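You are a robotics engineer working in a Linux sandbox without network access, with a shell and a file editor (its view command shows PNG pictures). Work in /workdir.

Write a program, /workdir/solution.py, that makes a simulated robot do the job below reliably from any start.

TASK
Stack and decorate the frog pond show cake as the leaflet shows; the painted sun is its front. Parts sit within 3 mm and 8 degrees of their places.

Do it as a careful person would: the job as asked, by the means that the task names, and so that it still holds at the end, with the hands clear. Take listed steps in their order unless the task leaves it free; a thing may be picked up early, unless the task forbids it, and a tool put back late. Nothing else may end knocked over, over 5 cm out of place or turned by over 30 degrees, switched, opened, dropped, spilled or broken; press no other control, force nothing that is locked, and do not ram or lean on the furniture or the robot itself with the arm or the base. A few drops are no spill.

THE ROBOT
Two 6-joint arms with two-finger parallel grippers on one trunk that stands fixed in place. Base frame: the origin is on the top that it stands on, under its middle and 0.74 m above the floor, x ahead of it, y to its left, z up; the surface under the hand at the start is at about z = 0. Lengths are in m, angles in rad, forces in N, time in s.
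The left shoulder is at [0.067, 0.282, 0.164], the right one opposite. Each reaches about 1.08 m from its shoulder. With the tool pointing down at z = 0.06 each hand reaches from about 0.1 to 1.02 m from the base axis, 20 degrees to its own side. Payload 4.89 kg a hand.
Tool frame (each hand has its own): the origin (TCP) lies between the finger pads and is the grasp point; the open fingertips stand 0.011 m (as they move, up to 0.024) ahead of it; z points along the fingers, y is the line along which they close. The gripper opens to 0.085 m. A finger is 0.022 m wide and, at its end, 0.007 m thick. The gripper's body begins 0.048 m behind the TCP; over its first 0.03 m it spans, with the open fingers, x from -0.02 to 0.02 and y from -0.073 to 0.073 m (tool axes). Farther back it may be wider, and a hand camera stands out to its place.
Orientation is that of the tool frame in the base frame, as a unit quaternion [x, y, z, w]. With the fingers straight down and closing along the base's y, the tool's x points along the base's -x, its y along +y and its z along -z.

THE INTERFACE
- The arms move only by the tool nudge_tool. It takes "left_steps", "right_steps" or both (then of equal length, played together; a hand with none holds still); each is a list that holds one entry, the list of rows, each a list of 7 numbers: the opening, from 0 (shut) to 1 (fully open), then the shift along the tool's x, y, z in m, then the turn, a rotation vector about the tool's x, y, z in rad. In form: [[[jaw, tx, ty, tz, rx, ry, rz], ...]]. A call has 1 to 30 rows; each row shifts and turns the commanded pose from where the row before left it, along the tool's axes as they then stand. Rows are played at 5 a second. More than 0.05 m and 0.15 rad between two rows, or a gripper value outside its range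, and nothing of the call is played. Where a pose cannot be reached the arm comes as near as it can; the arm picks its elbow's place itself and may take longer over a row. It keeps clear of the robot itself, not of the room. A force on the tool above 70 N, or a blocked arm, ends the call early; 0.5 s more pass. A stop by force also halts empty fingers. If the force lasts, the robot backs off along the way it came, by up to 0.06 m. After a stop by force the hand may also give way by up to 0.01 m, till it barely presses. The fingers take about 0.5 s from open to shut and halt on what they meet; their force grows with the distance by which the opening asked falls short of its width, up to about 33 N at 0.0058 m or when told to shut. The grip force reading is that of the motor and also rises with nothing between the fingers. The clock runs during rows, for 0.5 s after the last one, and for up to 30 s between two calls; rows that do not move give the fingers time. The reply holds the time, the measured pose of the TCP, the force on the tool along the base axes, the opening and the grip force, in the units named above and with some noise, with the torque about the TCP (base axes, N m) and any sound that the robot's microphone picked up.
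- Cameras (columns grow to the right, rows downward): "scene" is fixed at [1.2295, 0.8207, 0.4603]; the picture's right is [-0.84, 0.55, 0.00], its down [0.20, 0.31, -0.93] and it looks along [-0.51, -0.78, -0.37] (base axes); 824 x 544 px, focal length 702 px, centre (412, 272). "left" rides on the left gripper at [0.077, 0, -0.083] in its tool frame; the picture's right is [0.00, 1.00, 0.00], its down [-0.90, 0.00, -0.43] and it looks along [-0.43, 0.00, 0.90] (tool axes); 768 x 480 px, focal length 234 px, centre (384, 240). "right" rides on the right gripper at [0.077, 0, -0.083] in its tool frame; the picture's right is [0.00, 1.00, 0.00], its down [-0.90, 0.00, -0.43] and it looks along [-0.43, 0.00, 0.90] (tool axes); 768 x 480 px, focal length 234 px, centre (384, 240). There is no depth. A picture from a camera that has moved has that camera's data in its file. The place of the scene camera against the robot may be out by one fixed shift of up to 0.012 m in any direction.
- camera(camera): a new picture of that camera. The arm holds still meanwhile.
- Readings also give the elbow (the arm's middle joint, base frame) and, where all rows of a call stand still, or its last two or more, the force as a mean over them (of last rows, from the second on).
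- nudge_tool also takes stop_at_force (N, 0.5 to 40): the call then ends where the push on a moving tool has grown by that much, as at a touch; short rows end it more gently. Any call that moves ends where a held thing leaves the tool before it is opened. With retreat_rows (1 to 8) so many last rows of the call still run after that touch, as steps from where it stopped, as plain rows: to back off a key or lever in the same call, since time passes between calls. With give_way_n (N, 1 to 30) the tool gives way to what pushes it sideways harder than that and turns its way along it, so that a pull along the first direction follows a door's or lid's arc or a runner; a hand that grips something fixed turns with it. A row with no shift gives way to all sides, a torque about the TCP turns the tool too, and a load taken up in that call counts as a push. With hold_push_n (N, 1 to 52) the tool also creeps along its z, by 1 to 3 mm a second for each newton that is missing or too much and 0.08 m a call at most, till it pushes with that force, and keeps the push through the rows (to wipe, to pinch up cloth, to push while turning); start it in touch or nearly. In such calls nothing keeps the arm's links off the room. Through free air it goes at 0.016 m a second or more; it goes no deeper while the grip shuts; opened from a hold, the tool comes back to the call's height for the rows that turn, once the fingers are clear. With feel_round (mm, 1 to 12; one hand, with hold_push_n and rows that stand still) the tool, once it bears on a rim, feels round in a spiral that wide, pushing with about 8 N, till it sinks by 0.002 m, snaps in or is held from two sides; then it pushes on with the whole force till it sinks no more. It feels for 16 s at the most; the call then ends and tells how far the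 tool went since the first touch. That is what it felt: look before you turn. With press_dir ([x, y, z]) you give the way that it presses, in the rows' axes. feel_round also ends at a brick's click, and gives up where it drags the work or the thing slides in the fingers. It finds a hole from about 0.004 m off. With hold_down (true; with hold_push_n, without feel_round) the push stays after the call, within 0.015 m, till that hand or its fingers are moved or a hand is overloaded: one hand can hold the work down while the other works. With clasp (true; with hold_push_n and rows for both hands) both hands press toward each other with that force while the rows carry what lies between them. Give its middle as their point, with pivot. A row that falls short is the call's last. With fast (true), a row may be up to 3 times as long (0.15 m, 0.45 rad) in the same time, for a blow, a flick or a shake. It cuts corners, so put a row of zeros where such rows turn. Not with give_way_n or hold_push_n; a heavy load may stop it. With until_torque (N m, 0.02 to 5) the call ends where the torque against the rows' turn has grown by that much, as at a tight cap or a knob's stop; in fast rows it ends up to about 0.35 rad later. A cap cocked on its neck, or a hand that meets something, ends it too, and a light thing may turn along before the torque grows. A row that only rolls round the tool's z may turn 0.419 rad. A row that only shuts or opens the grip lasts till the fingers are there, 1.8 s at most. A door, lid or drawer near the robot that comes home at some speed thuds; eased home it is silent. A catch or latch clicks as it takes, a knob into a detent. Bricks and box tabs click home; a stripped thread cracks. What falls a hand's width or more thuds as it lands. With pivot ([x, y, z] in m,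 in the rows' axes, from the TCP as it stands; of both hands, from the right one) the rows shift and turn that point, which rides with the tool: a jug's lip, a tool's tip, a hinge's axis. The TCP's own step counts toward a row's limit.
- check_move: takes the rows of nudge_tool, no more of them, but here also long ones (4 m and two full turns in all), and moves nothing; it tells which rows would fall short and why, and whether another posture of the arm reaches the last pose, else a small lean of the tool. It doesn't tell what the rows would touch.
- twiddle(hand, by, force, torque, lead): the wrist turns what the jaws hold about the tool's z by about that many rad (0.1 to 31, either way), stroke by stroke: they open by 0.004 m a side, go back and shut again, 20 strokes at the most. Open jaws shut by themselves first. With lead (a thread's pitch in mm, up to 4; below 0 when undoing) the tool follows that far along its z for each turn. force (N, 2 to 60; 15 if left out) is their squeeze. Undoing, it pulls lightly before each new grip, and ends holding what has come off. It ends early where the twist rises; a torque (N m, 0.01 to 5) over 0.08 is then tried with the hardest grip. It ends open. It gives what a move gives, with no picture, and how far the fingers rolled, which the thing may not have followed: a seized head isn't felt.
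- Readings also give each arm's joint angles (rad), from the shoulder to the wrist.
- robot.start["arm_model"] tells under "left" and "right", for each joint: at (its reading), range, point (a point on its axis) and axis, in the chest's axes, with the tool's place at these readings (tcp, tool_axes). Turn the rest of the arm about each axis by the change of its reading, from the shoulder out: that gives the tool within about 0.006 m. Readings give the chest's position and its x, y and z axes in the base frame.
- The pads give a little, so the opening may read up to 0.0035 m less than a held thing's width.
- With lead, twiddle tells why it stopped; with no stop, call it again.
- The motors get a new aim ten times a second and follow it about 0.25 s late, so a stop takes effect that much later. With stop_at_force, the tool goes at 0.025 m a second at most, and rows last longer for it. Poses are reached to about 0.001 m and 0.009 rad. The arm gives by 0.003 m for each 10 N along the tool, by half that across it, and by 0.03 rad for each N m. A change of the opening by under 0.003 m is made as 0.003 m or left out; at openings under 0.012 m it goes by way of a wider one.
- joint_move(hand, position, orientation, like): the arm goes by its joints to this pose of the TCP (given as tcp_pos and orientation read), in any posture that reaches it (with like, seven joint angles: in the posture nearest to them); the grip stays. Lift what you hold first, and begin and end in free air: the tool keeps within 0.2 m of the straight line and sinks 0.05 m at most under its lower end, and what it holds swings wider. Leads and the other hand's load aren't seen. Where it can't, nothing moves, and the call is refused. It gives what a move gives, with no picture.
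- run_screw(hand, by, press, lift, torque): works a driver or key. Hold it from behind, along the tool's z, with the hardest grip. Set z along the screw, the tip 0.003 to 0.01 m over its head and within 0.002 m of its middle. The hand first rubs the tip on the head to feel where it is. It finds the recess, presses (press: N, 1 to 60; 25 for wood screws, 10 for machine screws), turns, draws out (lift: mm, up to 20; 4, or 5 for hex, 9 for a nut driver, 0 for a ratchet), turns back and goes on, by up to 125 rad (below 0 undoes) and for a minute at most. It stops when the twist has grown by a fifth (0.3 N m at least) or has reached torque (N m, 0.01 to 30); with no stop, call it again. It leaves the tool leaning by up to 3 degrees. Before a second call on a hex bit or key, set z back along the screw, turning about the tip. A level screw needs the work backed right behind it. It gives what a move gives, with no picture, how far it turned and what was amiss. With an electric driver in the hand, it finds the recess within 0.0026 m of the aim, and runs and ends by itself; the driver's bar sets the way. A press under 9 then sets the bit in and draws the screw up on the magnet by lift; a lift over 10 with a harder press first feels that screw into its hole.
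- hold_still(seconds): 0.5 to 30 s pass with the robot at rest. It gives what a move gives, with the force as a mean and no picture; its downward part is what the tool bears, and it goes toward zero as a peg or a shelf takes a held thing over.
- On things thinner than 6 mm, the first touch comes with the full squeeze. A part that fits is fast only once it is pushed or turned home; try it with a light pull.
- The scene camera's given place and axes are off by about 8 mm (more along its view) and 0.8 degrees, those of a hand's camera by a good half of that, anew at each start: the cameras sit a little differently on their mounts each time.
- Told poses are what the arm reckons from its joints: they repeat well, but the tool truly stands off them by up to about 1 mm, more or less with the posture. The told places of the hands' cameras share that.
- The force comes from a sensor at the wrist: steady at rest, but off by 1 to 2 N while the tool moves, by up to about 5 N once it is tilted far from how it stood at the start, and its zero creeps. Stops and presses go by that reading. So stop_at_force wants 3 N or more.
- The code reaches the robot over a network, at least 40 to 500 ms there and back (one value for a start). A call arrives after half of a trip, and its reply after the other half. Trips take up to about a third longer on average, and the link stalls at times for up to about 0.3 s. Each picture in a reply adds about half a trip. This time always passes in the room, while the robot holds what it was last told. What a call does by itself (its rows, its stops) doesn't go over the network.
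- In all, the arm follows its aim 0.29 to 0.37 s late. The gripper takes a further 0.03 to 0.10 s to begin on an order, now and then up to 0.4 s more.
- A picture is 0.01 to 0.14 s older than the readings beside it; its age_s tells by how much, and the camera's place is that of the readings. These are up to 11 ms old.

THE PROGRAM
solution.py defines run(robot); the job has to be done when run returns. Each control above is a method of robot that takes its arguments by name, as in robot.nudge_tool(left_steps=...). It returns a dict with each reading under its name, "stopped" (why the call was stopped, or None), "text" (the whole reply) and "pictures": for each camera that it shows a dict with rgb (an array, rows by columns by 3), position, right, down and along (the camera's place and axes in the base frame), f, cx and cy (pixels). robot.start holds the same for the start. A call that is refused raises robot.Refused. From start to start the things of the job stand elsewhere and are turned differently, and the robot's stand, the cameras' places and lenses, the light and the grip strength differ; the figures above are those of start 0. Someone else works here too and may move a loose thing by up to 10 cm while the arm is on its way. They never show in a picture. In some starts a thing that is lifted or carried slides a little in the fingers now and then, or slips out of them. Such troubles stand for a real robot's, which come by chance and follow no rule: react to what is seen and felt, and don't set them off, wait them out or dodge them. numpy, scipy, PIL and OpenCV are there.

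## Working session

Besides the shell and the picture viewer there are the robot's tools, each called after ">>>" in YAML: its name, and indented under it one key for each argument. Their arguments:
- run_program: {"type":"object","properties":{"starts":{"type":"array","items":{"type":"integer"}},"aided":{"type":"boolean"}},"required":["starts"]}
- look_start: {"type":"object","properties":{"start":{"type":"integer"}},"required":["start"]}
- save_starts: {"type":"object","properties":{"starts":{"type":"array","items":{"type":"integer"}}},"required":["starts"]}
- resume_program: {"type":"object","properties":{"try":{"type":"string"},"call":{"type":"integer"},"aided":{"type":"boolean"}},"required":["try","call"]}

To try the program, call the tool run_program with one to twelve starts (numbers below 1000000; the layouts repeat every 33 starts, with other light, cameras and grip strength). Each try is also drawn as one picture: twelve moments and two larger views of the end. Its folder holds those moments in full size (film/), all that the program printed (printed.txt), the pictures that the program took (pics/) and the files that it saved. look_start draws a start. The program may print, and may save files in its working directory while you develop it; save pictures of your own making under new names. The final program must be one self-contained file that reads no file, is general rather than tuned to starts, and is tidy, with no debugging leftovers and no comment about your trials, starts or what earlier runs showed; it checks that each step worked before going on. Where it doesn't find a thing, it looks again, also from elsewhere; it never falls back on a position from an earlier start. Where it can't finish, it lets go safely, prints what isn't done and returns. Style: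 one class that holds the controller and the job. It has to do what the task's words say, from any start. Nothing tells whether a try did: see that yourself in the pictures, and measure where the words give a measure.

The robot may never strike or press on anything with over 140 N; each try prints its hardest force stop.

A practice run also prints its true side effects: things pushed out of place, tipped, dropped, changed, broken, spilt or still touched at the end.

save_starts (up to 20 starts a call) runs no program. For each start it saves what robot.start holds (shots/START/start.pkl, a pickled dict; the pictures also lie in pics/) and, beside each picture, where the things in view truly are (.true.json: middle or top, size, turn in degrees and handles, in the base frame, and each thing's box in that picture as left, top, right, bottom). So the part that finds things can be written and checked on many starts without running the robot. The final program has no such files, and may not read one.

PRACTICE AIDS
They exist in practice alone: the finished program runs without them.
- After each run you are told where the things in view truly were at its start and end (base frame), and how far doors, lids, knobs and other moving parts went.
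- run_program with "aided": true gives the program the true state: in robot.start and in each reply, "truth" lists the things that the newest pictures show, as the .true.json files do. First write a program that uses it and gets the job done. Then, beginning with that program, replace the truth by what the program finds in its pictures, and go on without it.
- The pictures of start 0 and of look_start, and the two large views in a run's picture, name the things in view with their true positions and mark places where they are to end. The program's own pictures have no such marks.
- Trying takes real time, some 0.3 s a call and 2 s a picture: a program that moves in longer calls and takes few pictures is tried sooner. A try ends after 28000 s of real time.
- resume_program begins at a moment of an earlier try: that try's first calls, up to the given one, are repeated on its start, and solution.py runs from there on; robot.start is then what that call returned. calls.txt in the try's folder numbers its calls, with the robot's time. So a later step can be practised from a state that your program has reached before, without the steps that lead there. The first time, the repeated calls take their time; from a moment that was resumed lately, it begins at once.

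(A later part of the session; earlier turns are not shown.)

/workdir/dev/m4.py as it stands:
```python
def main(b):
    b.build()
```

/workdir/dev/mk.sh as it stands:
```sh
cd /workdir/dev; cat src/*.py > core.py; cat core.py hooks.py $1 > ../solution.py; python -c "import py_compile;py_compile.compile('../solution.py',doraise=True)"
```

```bash
cd /workdir/dev; cat src/80_job.py
```

```text
    # ------------------------------------------------------------ planning a grip

    def pick_cost(self, hand, handle, tool, bodies):
        if tool[2, 2] > -0.28:
            return np.inf
        cost = self.crowding(hand, [tool, backed(tool, 0.02), backed(tool, HOVER)],
                             self.hand_balls(handle.width + PICK_GAP), bodies)
        if cost < np.inf:
            cost += 0.3 * self.crowding(hand, [tool, shifted(tool, Z * LIFT)], self.hand_balls(handle.width), bodies)
        across = max(0, HANDS[hand] * (self.cake.frame[1, 3] - tool[1, 3]) - 0.08)
        return cost + 15 * across + 0.05 * np.linalg.norm(turn_of(self.tool(hand)[:3, :3].T @ tool[:3, :3]))

    def place_cost(self, hand, site, tool, bodies):
        if tool[2, 2] > -0.28:
            return np.inf
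        return self.crowding(hand, [tool, backed(tool, 0.02), backed(tool, HOVER), shifted(tool, Z * (site.depth + HOVER))],
                             self.hand_balls(site.handle.width + RELEASE_GAP), bodies)

    def plan(self, hand, part, sites, limit=np.inf):
        """The cheapest grip that takes a part to one of some sites at less than a limit, or None."""
        part_kind, handle, bodies, seats = part.kind, sites[0].handle, self.bodies(part), seats_of(sites)
        fingers, hull = self.hand_balls(handle.width + PICK_GAP), hull_of(part_kind, np.eye(4))
        best, least_place = None, 0.0
        for effort, *grip in GRIPS:
            if effort + least_place >= limit:
                break
            straight, places = grip_on(handle, *grip), {}
            short = standoff(part_kind, straight) * bool(sites[0].depth)
            if short > part_kind.peg / 2 or clearances(balls_at(inverse(straight), fingers), hull, 0.01).min() < MM:
                continue
            for spin in grip_spins(part):
                tool = part.frame @ inverse(spun(straight, spin))
                in_hand = straight if part_kind.round and part_kind.bore else spun(straight, spin)
                cost = effort + 100 * short + self.pick_cost(hand, handle, tool, bodies)
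                for site, seat in seats if cost + least_place < limit else ():
                    place = shifted(seat, Z * short) @ inverse(in_hand)
                    key = (place.round(3) + 0.0).tobytes()
                    if key not in places:
                        places[key] = self.place_cost(hand, site, place, bodies)
                    if cost + places[key] < limit:
                        limit = cost + places[key]
                        best = Record(cost=limit, tool=tool, in_hand=in_hand, hand=hand, part=part, sites=sites)
            if best and places:
                least_place = max(least_place, min(*places.values(), best.cost) - 0.8)
        return best

    def board_sites(self, part_kind):
        """The free holes in the boards that fit a kind of part."""
        sites = [site_for(part_kind, board, hole, board.holes)
                 for board in self.boards for hole in board.holes if hole[3] == part_kind.bore]
        bodies = [body for part in self.loose() for body in hull_of(part.kind, part.frame)]
        return [site for site in sites
                if all(distance_to(body, carry(site.base.frame @ site.seat, Z * (site.depth + 0.008))) > 0.025
                       for body in bodies)]

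    def roomy_spots(self, part):
        """Some points over the table with much room round them, near a part."""
        points = self.cake.frame[:3, 3] * (1, 0, 0) + [
            (x, y, 0.02) for x in np.arange(-0.15, 0.19, 0.03) for y in np.arange(-0.48, 0.49, 0.03)]
        edge = (self.table.half - np.abs(carry(inverse(self.table.frame), points)[:, :2])).min(1)
        room = np.min([edge - 0.05] + [distance_to(body, points) for body in self.bodies(part)
                                       if body.frame[2, 3] > -0.04], axis=0)
        for _ in range(5):
            best = np.argmax(np.minimum(room, 0.09) - 0.03 * np.linalg.norm(points - part.frame[:3, 3], axis=1))
            if room[best] > part.kind.radius + 0.01:
                yield points[best]
            room[np.linalg.norm(points - points[best], axis=1) < 0.1] = -1

    def retake_cost(self, part_kind, seat, bodies):
        """The cost of taking a part from a seat with the hand leaning toward its head."""
        lean = max(angle_between(Z, seat[:3, 2]) - np.pi / 4, 0)
        grips = [spun(grip_on(part_kind.handle, way * lean, 0, 1), spin) for way in (-1, 1) for spin in (0, np.pi)]
        return min(self.pick_cost(hand, part_kind.handle, shifted(seat, Z * 0.02) @ inverse(grip), bodies)
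                   for hand in HANDS for grip in grips)

    def table_sites(self, part, tilt, handle):
        """Places on the table where a part may be laid at a tilt, and from where it is easily taken again."""
        part_kind, bodies = part.kind, self.bodies(part)
        seats = [pose(spot, turn(Z * yaw) @ turn(Y * np.radians(tilt))) @ pose(-part_kind.middle)
                 for spot in self.roomy_spots(part) for yaw in SPINS[::2]]
        seats = [shifted(seat, Z * (LAY_HEIGHT - carry(seat, part_kind.balls[:, :3])[:, 2].min())) for seat in seats]
        costs = [self.retake_cost(part_kind, seat, bodies) for seat in seats]
        return [Record(kind=part_kind, base=Record(frame=np.eye(4)), seat=seats[index], marks=(), depth=0,
                       handle=handle, spins=(0, np.pi) if part_kind.round else SPINS)
                for index in np.argsort(costs)[:30] if costs[index] < 3]

    def targets(self, part, sites):
        """Where a part may be taken, each with a price: to its sites, or to a rest where it can be gripped anew."""
        part_kind = part.kind
        yield 0, lambda: sites
        yield 22 if upright(part.frame) else 2.5, lambda: self.board_sites(part_kind)
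        if not part_kind.bore:
            yield 30, lambda: self.table_sites(part, 0, part_kind.handle)
        elif part.frame[2, 2] > -0.9:
            yield 30 if upright(part.frame) else 10, lambda: self.table_sites(part, part_kind.lying[0], part_kind.handle)
            if not upright(part.frame):
                yield 18, lambda: self.table_sites(part, part_kind.lying[0], PEG_HANDLE)
        else:
            yield 3, lambda: self.table_sites(part, 70, PEG_HANDLE)
            yield 14, lambda: self.table_sites(part, 180, PEG_HANDLE)

    def choose(self, sites):
        """The plan for the next part; those that have fallen over come first, while there is room on the cake."""
        parts = sorted((part for part in self.loose() if part.kind is sites[0].kind), key=lambda part: part.frame[1, 3])
        for standing in (False, True):
            best = None
            options = [(*target, part) for part in parts if upright(part.frame) == standing
                       for target in self.targets(part, sites)]
            for price, find_sites, part in sorted(options, key=lambda option: option[0]):
                if best and best.cost < max(price + 1, GOOD_PLAN):
                    break
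                targets = find_sites()
                for hand in self.hands_for(part.frame[:3, 3]):
                    if targets and not (best and best.cost < price + GOOD_PLAN):
                        extra = price + 2 * part.failures[hand]
                        plan = self.plan(hand, part, targets, best.cost - extra if best else np.inf)
                        if plan:
                            best, plan.cost = plan, plan.cost + extra
            if best:
                return best
        raise Setback(f"no {sites[0].kind.name} can be found and gripped")

    # ------------------------------------------------------------ picking

    def pick(self, hand, part, sites):
        """Look closely at a part, take it and lift it."""
        name, views = part.kind.name, []
        goal = self.vantage(hand, carry(part.frame, part.kind.middle), yaws=(0.9, -0.9, 0), distance=0.17)
        self.opening[hand] = sites[0].handle.width + PICK_GAP
        for _ in range(5):
            if goal is not None:
                self.travel(hand, goal)
                views = views[-2:] + [self.watch(hand)]
                if not self.known(part) or not self.refit(part, views):
                    self.forget(part)
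                    raise Setback(f"the {name} is not where it was")
                if len(self.missing()) > self.unseen:
                    raise Setback("a part has been moved")
            plan = self.plan(hand, part, sites)
            if plan is None:
                raise Setback(f"there is no grip on the {name}")
            goal = backed(plan.tool, HOVER)
            if len(views) > 1 and len(line(self.tool(hand), goal, 0.012, 0.3)) <= 1:
                break
        self.travel(hand, goal)
        self.move(hand, line(goal, plan.tool, 0.012), stop_at_force=10)
        self.settle(hand, plan.tool, 0.5 * MM)
        self.picked_at = self.tool(hand)
        part.in_hand = part.as_picked = shifted(plan.in_hand, (inverse(self.picked_at) @ plan.tool)[:3, 3] * (1, 0, 1))
        self.held[hand] = part
        self.set_opening(hand, 0)
        self.shift(hand, Z * LIFT, still=0)
        if not self.holds(hand):
            raise Setback(f"the {name} was missed")

    def holds(self, hand):
        return self.gap(hand) > 0.0015

    def check_grip(self, hand, view):
        """Fit the held part's place in the hand to a view; returns how far its tip has moved aside."""
        part, tool = self.held[hand], self.tool(hand)
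        part_kind, before = part.kind, tool @ part.in_hand
        windows = self.windows(part, [view], before)
        if likeness(windows, part_kind, before)[1] < 0.2:
            return 0.0
        across, pivot = tool[:3, 1], carry(before, Z * part_kind.handle.height)
        ahead, yaw = unit(np.cross(across, Z)), [(Z, 0.2)] * (not part_kind.round)
        sliding = freedom([(across, 0.0008), (Z, 0.005)], [(ahead, 0.01)] + yaw)
        turning = freedom([(ahead, 0.004), (across, 0.002), (Z, 0.006)], [(across, 0.2), (ahead, 0.03)] + yaw)

        def fitted(start, ways, handicap):
            frame = fit_part(windows, part_kind, start, ways, pivot=pivot)
            return likeness(windows, part_kind, frame)[0] - handicap, frame

        fits = [fitted(shifted(tool @ part.as_picked, -Z * slide), sliding, 3 * slide) for slide in (0, 0.008)]
        if np.abs(part.in_hand - part.as_picked).max() > 0.03:
            fits.append(fitted(before, sliding, 0.04))
        fits.append(fitted(max(fits, key=lambda fit: fit[0])[1], turning, 0.06))
        if max(fit[0] for fit in fits) < part_kind.sure:
            fits += [fitted(pose(pivot, turn(across * angle)) @ pose(-pivot) @ before, turning, 0.1)
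                     for angle in (-0.9, -0.6, -0.3, 0.3, 0.6, 0.9)]
        part.score, frame = max(fits, key=lambda fit: fit[0])
        if part.score < 0.8 * part_kind.likeness:
            raise Setback(f"the {part_kind.name} does not show in the hand")
        part.in_hand = inverse(tool) @ frame
        return np.linalg.norm((frame - before)[:2, 3])

    # ------------------------------------------------------------ placing

    def best_seat(self, hand, sites):
        """The site and the frame on its base that suit the present grip best."""
        part, bodies, here = self.held[hand], self.bodies(), self.tool(hand)

        def cost(option):
            tool = release_pose(*option, part.in_hand)
            return (self.place_cost(hand, option[0], tool, bodies) + 2 * np.linalg.norm((tool - here)[:2, 3])
                    + 0.2 * np.linalg.norm(turn_of(here[:3, :3].T @ tool[:3, :3])))

        for site, seat in sorted(seats_of(sites), key=cost)[:8]:
            if cost((site, seat)) < np.inf and self.way_to(hand, hover_pose(site, seat, part.in_hand)):
                return site, inverse(site.base.frame) @ seat
        raise Setback(f"the {part.kind.name} can not be placed with this grip")

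    def aim(self, site, view):
        """Correct the frame of a site's base by the holes that a view shows; False if it shows none."""
        frame, found = fit_holes([view], site.base.frame, site.marks, leeway=(0.004, 0.004, 0.0002, 0.003))
        if found and site.base is self.cake:
            self.move_cake(frame)
        elif found:
            site.base.frame = frame
        return bool(found) or not site.marks

    def aim_from_aside(self, hand, site):
        """Aim with the camera over the site, where the held part does not hide it."""
        for yaws in ((0, 0.5, -0.5), (1.4, -1.4)):
            views = self.look_at(hand, carry(site.base.frame, site.seat[:3, 3] + Z * site.depth), yaws=yaws, distance=0.25)
            self.check_supports(hand, views)
            if any(self.aim(site, view) for view in views):
                return
        raise Setback(f"the place for the {site.kind.name} does not show")

    def put(self, hand, sites):
        """Take the held part to one of some sites, seat it and let go."""
        part, aimed = self.held[hand], False
        if part.kind is MIDDLE_TIER and sites[0].marks:
            self.aim_from_aside(hand, sites[0])
            aimed = True
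        for _ in range(6):
            site, seat = self.best_seat(hand, sites)
            self.travel(hand, hover_pose(site, site.base.frame @ seat, part.in_hand))
            view = self.look(hand)
            if not self.holds(hand):
                raise Setback(f"the {part.kind.name} has slipped out")
            if self.cake_strayed(view):
                self.find_cake_again(hand, view)
                continue
            slid = self.check_grip(hand, view) if site.depth else 0
            if not (aimed or self.aim(site, view)):
                self.aim_from_aside(hand, site)
                aimed = True
            elif slid < 0.003:
                break
        else:
            raise Setback(f"the {part.kind.name} can not be lined up")
        seat = site.base.frame @ seat
        if not site.depth:
            return self.set_down(hand, shifted(seat, -Z * LAY_HEIGHT) @ inverse(part.in_hand))
        self.insert(hand, seat @ inverse(part.in_hand), site.depth, standoff(part.kind, part.in_hand))
        part.frame = seat
        self.release(hand)
        self.confirm(hand, part, site)

    def lower(self, hand, height, free):
        """Lower the tool gently to a height, giving way to a hole's mouth; True if it bears on something."""
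        for _ in range(4):
            here = self.tool(hand)
            stopped = self.play(hand, line(here, shifted(here, Z * (height - here[2, 3])), 0.002), still=3, stop_at_force=6)
            if not self.holds(hand):
                raise Setback("the part has slipped out")
            push = self.force(hand) - free
            aside = np.linalg.norm(push[:2])
            if stopped or push[2] < 1.8 or aside < max(0.45 * push[2], 1) or self.tool(hand)[2, 3] < height + 0.0005:
                break
            self.shift(hand, push * (1, 1, 0) * 0.6 * MM / aside)
        return bool(stopped) or push[2] >= 1.8

    def insert(self, hand, home, depth, short):
        """Lower the held part home, or to `short` of it, feeling round for the hole if it does not go in."""
        floor, mouth = home[2, 3], home[2, 3] + depth
        for peck, shift in enumerate(PECKS):
            self.settle(hand, shifted(home, shift + Z * (depth + 0.004)))
            if peck == 0:
                self.move(hand, [], still=3)
                free = self.force(hand)
            if not self.lower(hand, mouth - 0.003, free):
                bears = self.lower(hand, floor + short if short > MM else floor - 0.0015, free)
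                if not bears and short <= MM and not self.lower(hand, floor - 0.004, free):
                    raise Setback("nothing bears the part")
                if self.tool(hand)[2, 3] < floor + 0.6 * depth:
                    return self.check_entry(hand) if peck else None
            if peck == 0 and self.tool(hand)[2, 3] > mouth + 0.0025:
                raise Setback("the part bears too early")
            self.shift(hand, Z * (mouth + 0.006 - self.tool(hand)[2, 3]), still=0)
        raise Setback("the hole was not found")

    def check_entry(self, hand):
        """Make sure that the held part went in rather than gave way in the fingers."""
        if self.check_grip(hand, self.look(hand)) > 0.004:
            raise Setback("the part has turned in the hand")

    def set_down(self, hand, goal):
        """Lower the held part till the hand is at a goal or bears on something, and let go."""
        self.settle(hand, shifted(goal, Z * 0.012), MM)
        self.play(hand, line(self.tool(hand), goal, 0.002), stop_at_force=4)
        self.held[hand].frame = self.tool(hand) @ self.held[hand].in_hand
        self.release(hand)

    def release(self, hand):
        self.set_opening(hand, min(self.gap(hand) + RELEASE_GAP, OPEN))
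        self.held[hand] = None
        self.shift(hand, -HOVER * self.tool(hand)[:3, 2], 0.015)

    def confirm(self, hand, part, site):
        """Look at a part that has been let go; it is forgotten if it does not show in its site."""
        part_kind, seat = part.kind, part.frame
        floor = seat[2, 3] + site.depth * bool(part_kind.bore)
        ways = freedom([(X, 0.0004), (Y, 0.0004), (Z, 0.004)], [(Z, 0.2)] * (not part_kind.round))
        views = [self.watch(hand)]
        for yaws in ((0.9, -0.9, 0), (-1.4, 1.4), None):
            windows = self.windows(part, views)
            if windows:
                part.frame = fit_part(windows, part_kind, seat, ways, floor)
                part.score, judged = likeness(windows, part_kind, part.frame, floor)
                if part_kind.round and likeness(windows, part_kind, seat, floor)[0] > part.score - 0.08:
                    part.frame = seat
                if self.known(part) and judged > 0.3 and part.score > part_kind.likeness and (
                        yaws is None or site.base is not self.cake or sits_in(part, site)):
                    return
            if yaws:
                views += self.look_at(hand, carry(seat, part_kind.middle), yaws=yaws)
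        self.forget(part)

    # ------------------------------------------------------------ setbacks

    def recover(self):
        """Draw the hands out of whatever they were at, and note a part that has been lost."""
        for hand in HANDS:
            part, tool = self.held[hand], self.tool(hand)
            if part is None and tool[2, 3] > 0.3:
                continue
            away = shifted(tool, Z * LIFT) if part else backed(tool, HOVER)
            cramped = clearances(balls_at(tool, self.present_balls(hand)), self.bodies(), 0.02).min() < 0.015
            self.play(hand, line(tool, away, 0.012) if cramped else [], still=4)
            if part and not self.holds(hand):
                self.held[hand], part.frame = None, tool @ part.in_hand
                self.forget(part)

    def deliver(self, hand, sites):
        """Put the held part into a site; failing that, into a board or back where it was."""
        part = self.held[hand]
        for targets in (sites, sites, sites, self.board_sites(part.kind)):
            if self.held[hand] and targets:
                try:
                    self.put(hand, targets)
                except Setback as setback:
                    print(f"setback: {setback}")
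                    self.recover()
        self.put_back(hand)

    def put_back(self, hand):
        part = self.held[hand]
        if part:
            self.travel(hand, shifted(self.picked_at, Z * LIFT))
            self.set_down(hand, self.picked_at)
            self.forget(part)

    # ------------------------------------------------------------ the job

    def vacant(self, sites):
        """Those sites that still lack their part; parts that sit in theirs are noted as placed."""
        for site in sites:
            for part in self.loose():
                if part.kind is site.kind and sits_in(part, site):
                    part.placed = site.filled = True
        return [site for site in sites if not site.filled]

    def fill(self, sites):
        """Put a part of the right kind into each of some sites."""
        for _ in range(8 + 3 * len(sites)):
            try:
                for hand in HANDS:
                    self.put_back(hand)
                if len(self.missing()) > self.unseen or not any(part.kind is sites[0].kind for part in self.loose()):
                    self.search_again()
                if self.vacant(sites):
                    plan = self.choose(self.vacant(sites))
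                    plan.part.failures[plan.hand] += 1
                    self.pick(plan.hand, plan.part, plan.sites)
                    plan.part.failures[plan.hand] -= 1
                    self.deliver(plan.hand, plan.sites)
            except Setback as setback:
                print(f"setback: {setback}")
                self.recover()
            if not self.vacant(sites):
                return
        raise Setback(f"the {sites[0].kind.name} can not be placed")

    def steps(self):
        """The leaflet's steps, each as its sites and the holes by which the cake is known meanwhile."""
        def sites(part_kind, mouths, marks, spins=SPINS):
            return [site_for(part_kind, self.cake, mouth, marks, spins) for mouth in mouths]

        return [(sites(PILLAR, PILLAR_HOLES, CAKE_HOLES), CAKE_HOLES),
                (sites(PAD, PAD_HOLES, CAKE_HOLES), CAKE_HOLES + PILLAR_TOPS),
                (sites(LILY, LILY_HOLES, CAKE_HOLES), CAKE_HOLES + PILLAR_TOPS),
                (sites(BULRUSH, BULRUSH_HOLES, CAKE_HOLES), CAKE_HOLES + PILLAR_TOPS),
                (sites(MIDDLE_TIER, [(0, 0, PILLAR_TOPS[0][2])], PILLAR_TOPS, SPINS[::6]), PILLAR_TOPS),
                (sites(SMALL_TIER, [DOWEL_TOP], CANDLE_HOLES), CANDLE_HOLES),
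                (sites(FROG, [FROG_HOLE], [FROG_HOLE], [0]), CANDLE_HOLES + [FROG_HOLE]),
                (sites(CANDLE, CANDLE_HOLES, CANDLE_HOLES), CANDLE_HOLES)]

    def finish(self):
        """Empty both hands and take them out of the way."""
        for hand in HANDS:
            for action in (self.put_back, lambda hand: self.follow(hand, self.parking(hand))):
                try:
                    action(hand)
                except Setback as setback:
                    print(f"setback: {setback}")

    def build(self):
        """Do the whole job, and say what is left undone."""
        try:
            self.survey()
            for sites, self.marks in self.steps():
                self.fill(sites)
        except Setback as setback:
            print(f"giving up: {setback}")
        self.finish()
        for part_kind, count in STOCK:
            placed = sum(part.placed and part.kind is part_kind for part in self.parts)
            if placed < count:
                print(f"not done: {count - placed} x {part_kind.name}")


def run(robot):
    CakeBuilder(robot).build()
```

```bash
cd /workdir/dev; cat src/00_head.py src/20_robot.py src/75_watch.py
```

```text
"""Stacks and decorates the frog pond show cake.

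Each hand camera is first calibrated on the holes in the cake. Parts are found by fitting
drawn models to colour mattes, and every move is checked against a model of the table.
A part's frame has its origin at the tip of its peg and its z axis pointing up the part.
"""
from functools import lru_cache
from types import SimpleNamespace as Record

import cv2
import numpy as np
from scipy import ndimage
from scipy.optimize import least_squares
from scipy.spatial.transform import Rotation

MM = 0.001
X, Y, Z = np.eye(3)
HANDS = {"left": 1, "right": -1}
OTHER = {"left": "right", "right": "left"}
OPEN = 0.085


# ---------------------------------------------------------------- the arms' shape

SHOULDER = np.array([0.06, 0.42, 0.164])
UPPER_ARM, FOREARM, WRIST_SIDE, WRIST_LINK, TOOL_LENGTH = 0.425, 0.392, 0.134, 0.1, 0.242
CAMERA_IN_TOOL = np.array([0.077, 0.0, -0.083])
BEST_SIGHT, SIGHT_PAST_LOAD = np.array([(-0.26, 0.0, 0.966), (0.2, 0.0, 0.98)])
ARM_CLEARANCE = 0.012


def joints_for(hand, tool, slack=False):
    """Elbow-up posture for a tool pose, or None.

    It is given as the arm's bearing, the upper arm's lean, the elbow's bend,
    the wrist's pitch, its turn to the side and its roll.
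    """
    side, along = HANDS[hand], tool[:3, 2]
    wrist = tool[:3, 3] - TOOL_LENGTH * along - SHOULDER * (1, side, 1)
    radius = np.hypot(wrist[0], wrist[1])
    if radius < (0.15 if slack else 0.25):
        return None
    bearing = np.arctan2(wrist[1], wrist[0]) + side * np.arcsin(WRIST_SIDE / radius)
    ahead, across = level(bearing), level(bearing + np.pi / 2)
    sideways = np.arcsin(np.clip(along @ across, -1, 1))
    pitch = np.arctan2(-along @ ahead, -along[2])
    link = ahead * np.cos(pitch) - Z * np.sin(pitch)
    out, up = (wrist - WRIST_LINK * link) @ ahead, (wrist - WRIST_LINK * link)[2]
    cosine = (out ** 2 + up ** 2 - UPPER_ARM ** 2 - FOREARM ** 2) / (2 * UPPER_ARM * FOREARM)
    if not slack and not -0.9 < cosine < 0.95:
        return None
    bend = np.arccos(np.clip(cosine, -1, 1))
    lean = np.arctan2(out, up) - np.arctan2(FOREARM * np.sin(bend), UPPER_ARM + FOREARM * cosine)
    roll = np.arctan2(tool[:3, 1] @ link, -tool[:3, 0] @ link)
    joints = np.array([bearing, lean, bend, pitch, sideways, roll])
    return joints if slack or within_limits(joints) else None


def within_limits(joints, slack=False):
    _, lean, bend, pitch, sideways, roll = joints
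    more = 0.04 * slack
    return abs(roll) < 2.85 + more and abs(sideways) < 1.2 + more and -0.3 - more < lean + bend - pitch < 3.9 + more


def strain(hand, joints):
    """A cost for postures that are stretched, leaning, twisted or far over on the other arm's side."""
    bearing, _, bend, pitch, sideways, roll = joints
    over = max(-HANDS[hand] * bearing - 0.65, 0)
    if over > 0.15:
        return np.inf
    return 0.3 * (pitch ** 2 + sideways ** 2) + 0.02 * roll ** 2 + 2 * max(0.7 - bend, 0) ** 2 + 10 * over


def arm_at(hand, joints):
    """The tool's pose in a posture, and balls that fill the arm."""
    bearing, lean, bend, pitch, sideways, roll = joints
    side = HANDS[hand]
    ahead, across = level(bearing), level(bearing + np.pi / 2)
    inward = -side * across
    shoulder = SHOULDER * (1, side, 1)
    elbow = shoulder + UPPER_ARM * (ahead * np.sin(lean) + Z * np.cos(lean))
    cuff = elbow + FOREARM * (ahead * np.sin(lean + bend) + Z * np.cos(lean + bend))
    link = ahead * np.cos(pitch) - Z * np.sin(pitch)
    along = np.cos(sideways) * (-Z * np.cos(pitch) - ahead * np.sin(pitch)) + np.sin(sideways) * across
    knuckle = cuff + WRIST_SIDE * inward
    wrist = knuckle + WRIST_LINK * link
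    across_tool = np.cross(link, along)
    x_axis = -link * np.cos(roll) + across_tool * np.sin(roll)
    tool = pose(wrist + TOOL_LENGTH * along, np.column_stack([x_axis, np.cross(along, x_axis), along]))
    doubt = 0.003 / np.clip(bend, 0.2, 1)
    balls = np.vstack([
        chain(shoulder + 0.138 * inward, elbow + 0.138 * inward, 0.047 + doubt, 22),
        chain(elbow + 0.027 * inward, elbow + 0.147 * inward, 0.06 + doubt, 5),
        chain(elbow + 0.007 * inward, cuff + 0.007 * inward, 0.042, 14),
        chain(cuff - 0.013 * inward, knuckle, 0.043, 6),
        chain(knuckle - 0.015 * link, wrist, 0.043, 5),
        chain(wrist - 0.02 * along, wrist + 0.115 * along, 0.043, 7)])
    return tool, balls


def arm_solids(hand, joints):
    """Coarse solids round an arm and its gripper."""
    tool, balls = arm_at(hand, joints)
    return [solid(pose(ball[:3]), (ball[3], ball[3]), ALL_COLOURS) for ball in balls[::3]] + [
        solid(tool @ pose((0.018, 0, -0.05)), (0.078, 0.075, 0.075), ALL_COLOURS)]


def raised(hand, joints, height):
    """A posture leant back at the shoulder till the tool is about that high."""
    _, lean, bend, *_ = joints
    lever = UPPER_ARM * np.sin(lean) + FOREARM * np.sin(lean + bend)
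    return joints - np.eye(6)[1] * np.clip((height - arm_at(hand, joints)[0][2, 3]) / max(lever, 0.25), 0, 0.7)


def joint_path(postures):
    """Closely spaced postures along straight stretches between some."""
    for start, end in zip(postures, postures[1:]):
        count = int(np.ceil(np.linalg.norm((end - start) * (0.8, 0.8, 0.5, 0.3, 0.3, 0.2)) / 0.013))
        yield from np.linspace(start, end, count + 1)[1:]


def thinned(start, poses):
    """Those of closely spaced poses that make full rows."""
    kept = [start]
    for this, following in zip(poses, poses[1:]):
        if len(line(kept[-1], following)) > 1:
            kept.append(this)
    return kept[1:] + poses[-1:]


def tip_reach(gap):
    """How far the fingertips stand ahead of the TCP at an opening."""
    return np.sqrt(0.0575 ** 2 - (gap / 2 - 0.0057) ** 2) - 0.033


def gripper_blocks(gap):
    """The gripper as sheared blocks: x range, front and rear (y, y, z), point spacing, margin."""
    inner, tip = gap / 2 / MM, tip_reach(gap) / MM
    crank = np.array([62, -np.interp(gap, (0, 0.035, OPEN), (64, 73, 88))])
    fingers = [
        ((-11, 11), (inner, inner + 7.5, tip), (inner, inner + 7.5, tip - 37), 5, 0),
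        ((-9, 9), (inner + 7.5, inner + 12, tip - 6), (inner + 7.5, inner + 13, tip - 37), 6, 0),
        ((-14, 14), (inner, inner + 14, tip - 37), (inner, inner + 32, tip - 46), 7, 1),
        ((-17, 17), (inner, inner + 32, tip - 46), (7, crank[0] + 6, crank[1]), 10, 1)]
    blocks = fingers + [(x, (-a[0], -a[1], a[2]), (-b[0], -b[1], b[2]), step, margin)
                        for x, a, b, step, margin in fingers]
    return blocks + [
        ((-20, 20), (-24, 24, -48), (-44, 44, -90), 14, 1),
        ((-30, 30), (-30, 30, -100), (-30, 30, -125), 20, 4),
        ((-57, -33), (-19, 19, -83), (-19, 19, -125), 14, 3),
        ((62, 94), (-14, 14, -84), (-14, 14, -116), 16, 3)]


def block_points(block, dense):
    """Points over a gripper block's skin, or only its corners."""
    x, front, rear, step, _ = block
    sizes = x[1] - x[0], max(abs(front[1] - front[0]), abs(rear[1] - rear[0])), front[2] - rear[2]
    counts = [2 + int(size / step - 0.01) if dense else 2 for size in sizes]
    share = np.indices(counts).reshape(3, -1).T / (np.array(counts) - 1)
    u, v, w = share[np.any(share % 1 == 0, axis=1)].T
    near, far, depth = np.outer(front, 1 - w) + np.outer(rear, w)
    return np.column_stack([x[0] + u * (x[1] - x[0]), near + v * (far - near), depth]) * MM


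@lru_cache(maxsize=None)
def gripper_balls(gap_mm):
    parts = [(block_points(block, True), block[4] * MM) for block in gripper_blocks(gap_mm * MM)]
    return np.vstack([np.column_stack([points, np.full(len(points), margin)]) for points, margin in parts])


    # ------------------------------------------------------------ keeping track

    def loose(self):
        return [part for part in self.parts if not part.placed and all(part is not held for held in self.held.values())]

    def known(self, part):
        return any(part is other for other in self.parts)

    def forget(self, part):
        point = carry(part.frame, part.kind.middle)
        self.last_seen = np.append(point[:2], self.ground(point))
        self.parts = [other for other in self.parts if other is not part]

    def windows(self, part, views, frame=None):
        middle = carry(part.frame if frame is None else frame, part.kind.middle)
        return windows_on(views, middle, part.kind.radius, part.kind.colours, self.bodies(part))

    def cake_strayed(self, view):
        """Whether a view shows the pond where the cake should not be."""
        tells = telling(view, view.free.shape, 4, ("teal",), self.bodies())[..., 0] & (view.free[2::4, 2::4] > 0)
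        stray = opened(tells & (matte(view.colour[2::4, 2::4], "teal") > 0.5), 3)
        return stray.sum() * (4 * (view.frame[2, 3] - CAKE_TOP) / view.f) ** 2 > 400 * MM ** 2

    def move_cake(self, frame):
        """Note a new frame for the cake and for all that it bears."""
        change = frame @ inverse(self.cake.frame)
        for thing in [self.cake] + [part for part in self.parts if part.placed]:
            thing.frame = change @ thing.frame

    def find_cake_again(self, hand, view):
        """Find the cake in this view or, failing that, from straight above."""
        for attempt in range(4):
            frame, found = cake_in(view, heading(self.cake.frame), self.marks)
            if frame is not None and len(found) < 3:
                frame, found = max([(frame, found), cake_in(view, None, self.marks)], key=lambda fit: len(fit[1]) >= 4)
            if frame is not None and (attempt or len(found) >= 3):
                self.move_cake(pose((*frame[:2, 3], CAKE_TOP), (frame if len(found) >= 3 else self.cake.frame)[:3, :3]))
                if not self.cake_strayed(view) and (len(found) >= 3 or attempt == 3):
                    return
            self.shift(hand, Z * 0.02, still=0)
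            view, = self.look_at(hand, self.cake.frame[:3, 3], distance=0.4 - 0.05 * attempt) or [self.look(hand)]
        raise Setback("the cake is not to be seen")

    def check_supports(self, hand, views):
        """Place the cake and the boards anew where these views show them elsewhere."""
        for view in views:
            for board in self.boards:
                frame = find_board([view], board)
                if frame is not None and len(spot_holes([view], frame, board.holes, 2 * MM)) >= 4:
                    board.frame = frame
            if self.cake_strayed(view):
                self.find_cake_again(hand, view)

    def watch(self, hand):
        """A new view; whatever it shows to have been moved is looked for again."""
        view = self.look(hand)
        if self.cake_strayed(view):
            self.find_cake_again(hand, view)
        for part in self.loose():
            if np.linalg.norm((part.frame - view.frame)[:3, 3]) < 0.3:
                score, judged = likeness(self.windows(part, [view]), part.kind, part.frame, self.ground_of(part))
                if judged > 0.7 and score < 0.15:
                    self.forget(part)
        return view

    def refit(self, part, views):
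        """Fit a known part to close views; False if they do not show it there."""
        part_kind = part.kind

        def fitted(start):
            windows, floor = self.windows(part, views, start), self.ground(carry(start, Z * part_kind.seen_at))
            if not windows:
                return 0, start
            free = fit_part(windows, part_kind, start, any_way(part_kind, start, rise=0.003, tilt=0.15), floor)
            score, judged = likeness(windows, part_kind, free, floor)
            fits = [(score - part_kind.doubt, free)]
            for frame in (free, start):
                off, tilt = min((abs(angle_between(Z, frame[:3, 2]) - tilt), tilt) for tilt in np.radians((0, *part_kind.lying)))
                if (part_kind.round or not tilt) and (len(fits) == 1 or fits[1][0] < fits[0][0]):
                    rest = self.at_rest(part_kind, windows, frame, tilt, floor)
                    fits.append((likeness(windows, part_kind, rest, floor)[0] + (frame is free and off < 0.09), rest))
            frame = max(fits, key=lambda fit: fit[0])[1]
            return max(score, likeness(windows, part_kind, frame, floor)[0]) * min(judged / 0.4, 1), frame

        score, frame = fitted(part.frame)
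        if score < part_kind.sure + 0.1:
            guess = recognise(views, carry(frame, Z * part_kind.seen_at), [part_kind], self.bodies(part), self.ground)
            other = fitted(guess.frame) if guess else (0, None)
            if other[0] > score + 0.03:
                score, frame = other
        if score < part_kind.likeness:
            return False
        part.score, part.frame = score, frame
        return part_kind is not MIDDLE_TIER or self.fit_tier(part, views)

    def at_rest(self, part_kind, windows, frame, tilt, floor):
        """The best fit of a part that rests at a given tilt, on the floor or in a hole in it."""
        point, axis = carry(frame, Z * part_kind.seen_at), frame[:3, 2]
        ray, lies = unit(point - windows[0].frame[:3, 3]), abs(np.cos(tilt)) < 0.9
        rotation = turn(Z * (np.arctan2(axis[1], axis[0]) if lies else heading(frame))) @ turn(Y * tilt)
        holes = [carry(base.frame, hole[:3]) for base in self.boards for hole in base.holes]
        holes += [carry(self.cake.frame, hole[:3]) for hole in CAKE_HOLES + CANDLE_HOLES + [FROG_HOLE, DOWEL_TOP]]
        ways = freedom([(X, 0.02), (Y, 0.02)], [(Z, 0.5)] * int(lies or not part_kind.round))
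        fits = []
        for foot in [floor] + [floor - part_kind.peg] * int(floor > 0.02 and not tilt):
            start = pose(point - part_kind.seen_at * rotation[:, 2], rotation)
            start = shifted(start, ray * (foot - lowest(part_kind, start)) / min(ray[2], -0.4))
            start = shifted(start, Z * (foot - lowest(part_kind, start)))
            fit = fit_part(windows, part_kind, start, ways, floor, (3, 2, 1.2, 1.2, 1.2))
            in_hole = np.linalg.norm(np.array(holes) - (*fit[:2, 3], floor), axis=1).min() < 4 * MM
            fits.append((likeness(windows, part_kind, fit, floor)[0] + 0.25 * (foot < floor and in_hole), fit))
        return max(fits, key=lambda item: item[0])[1]

    def fit_tier(self, part, views):
        """Place the middle tier exactly, and find its turn, by its candle holes."""
        fits = [fit_holes(views, spun(part.frame, yaw), TIER_HOLES, (0.006, 0.002), (0.01, 0.01, 0.0003, 0.3))
                for yaw in np.radians(range(0, 90, 10))]
        frame, found = max(fits, key=lambda fit: len(fit[1]))
        if len(found) >= 3:
            part.frame = frame
        return len(found) >= 3
```

```bash
cd /workdir/dev; sh mk.sh m4.py; ls -la ../solution.py
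```

```text
-rw-r--r-- 1 agent agent 103365 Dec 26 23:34 ../solution.py
```

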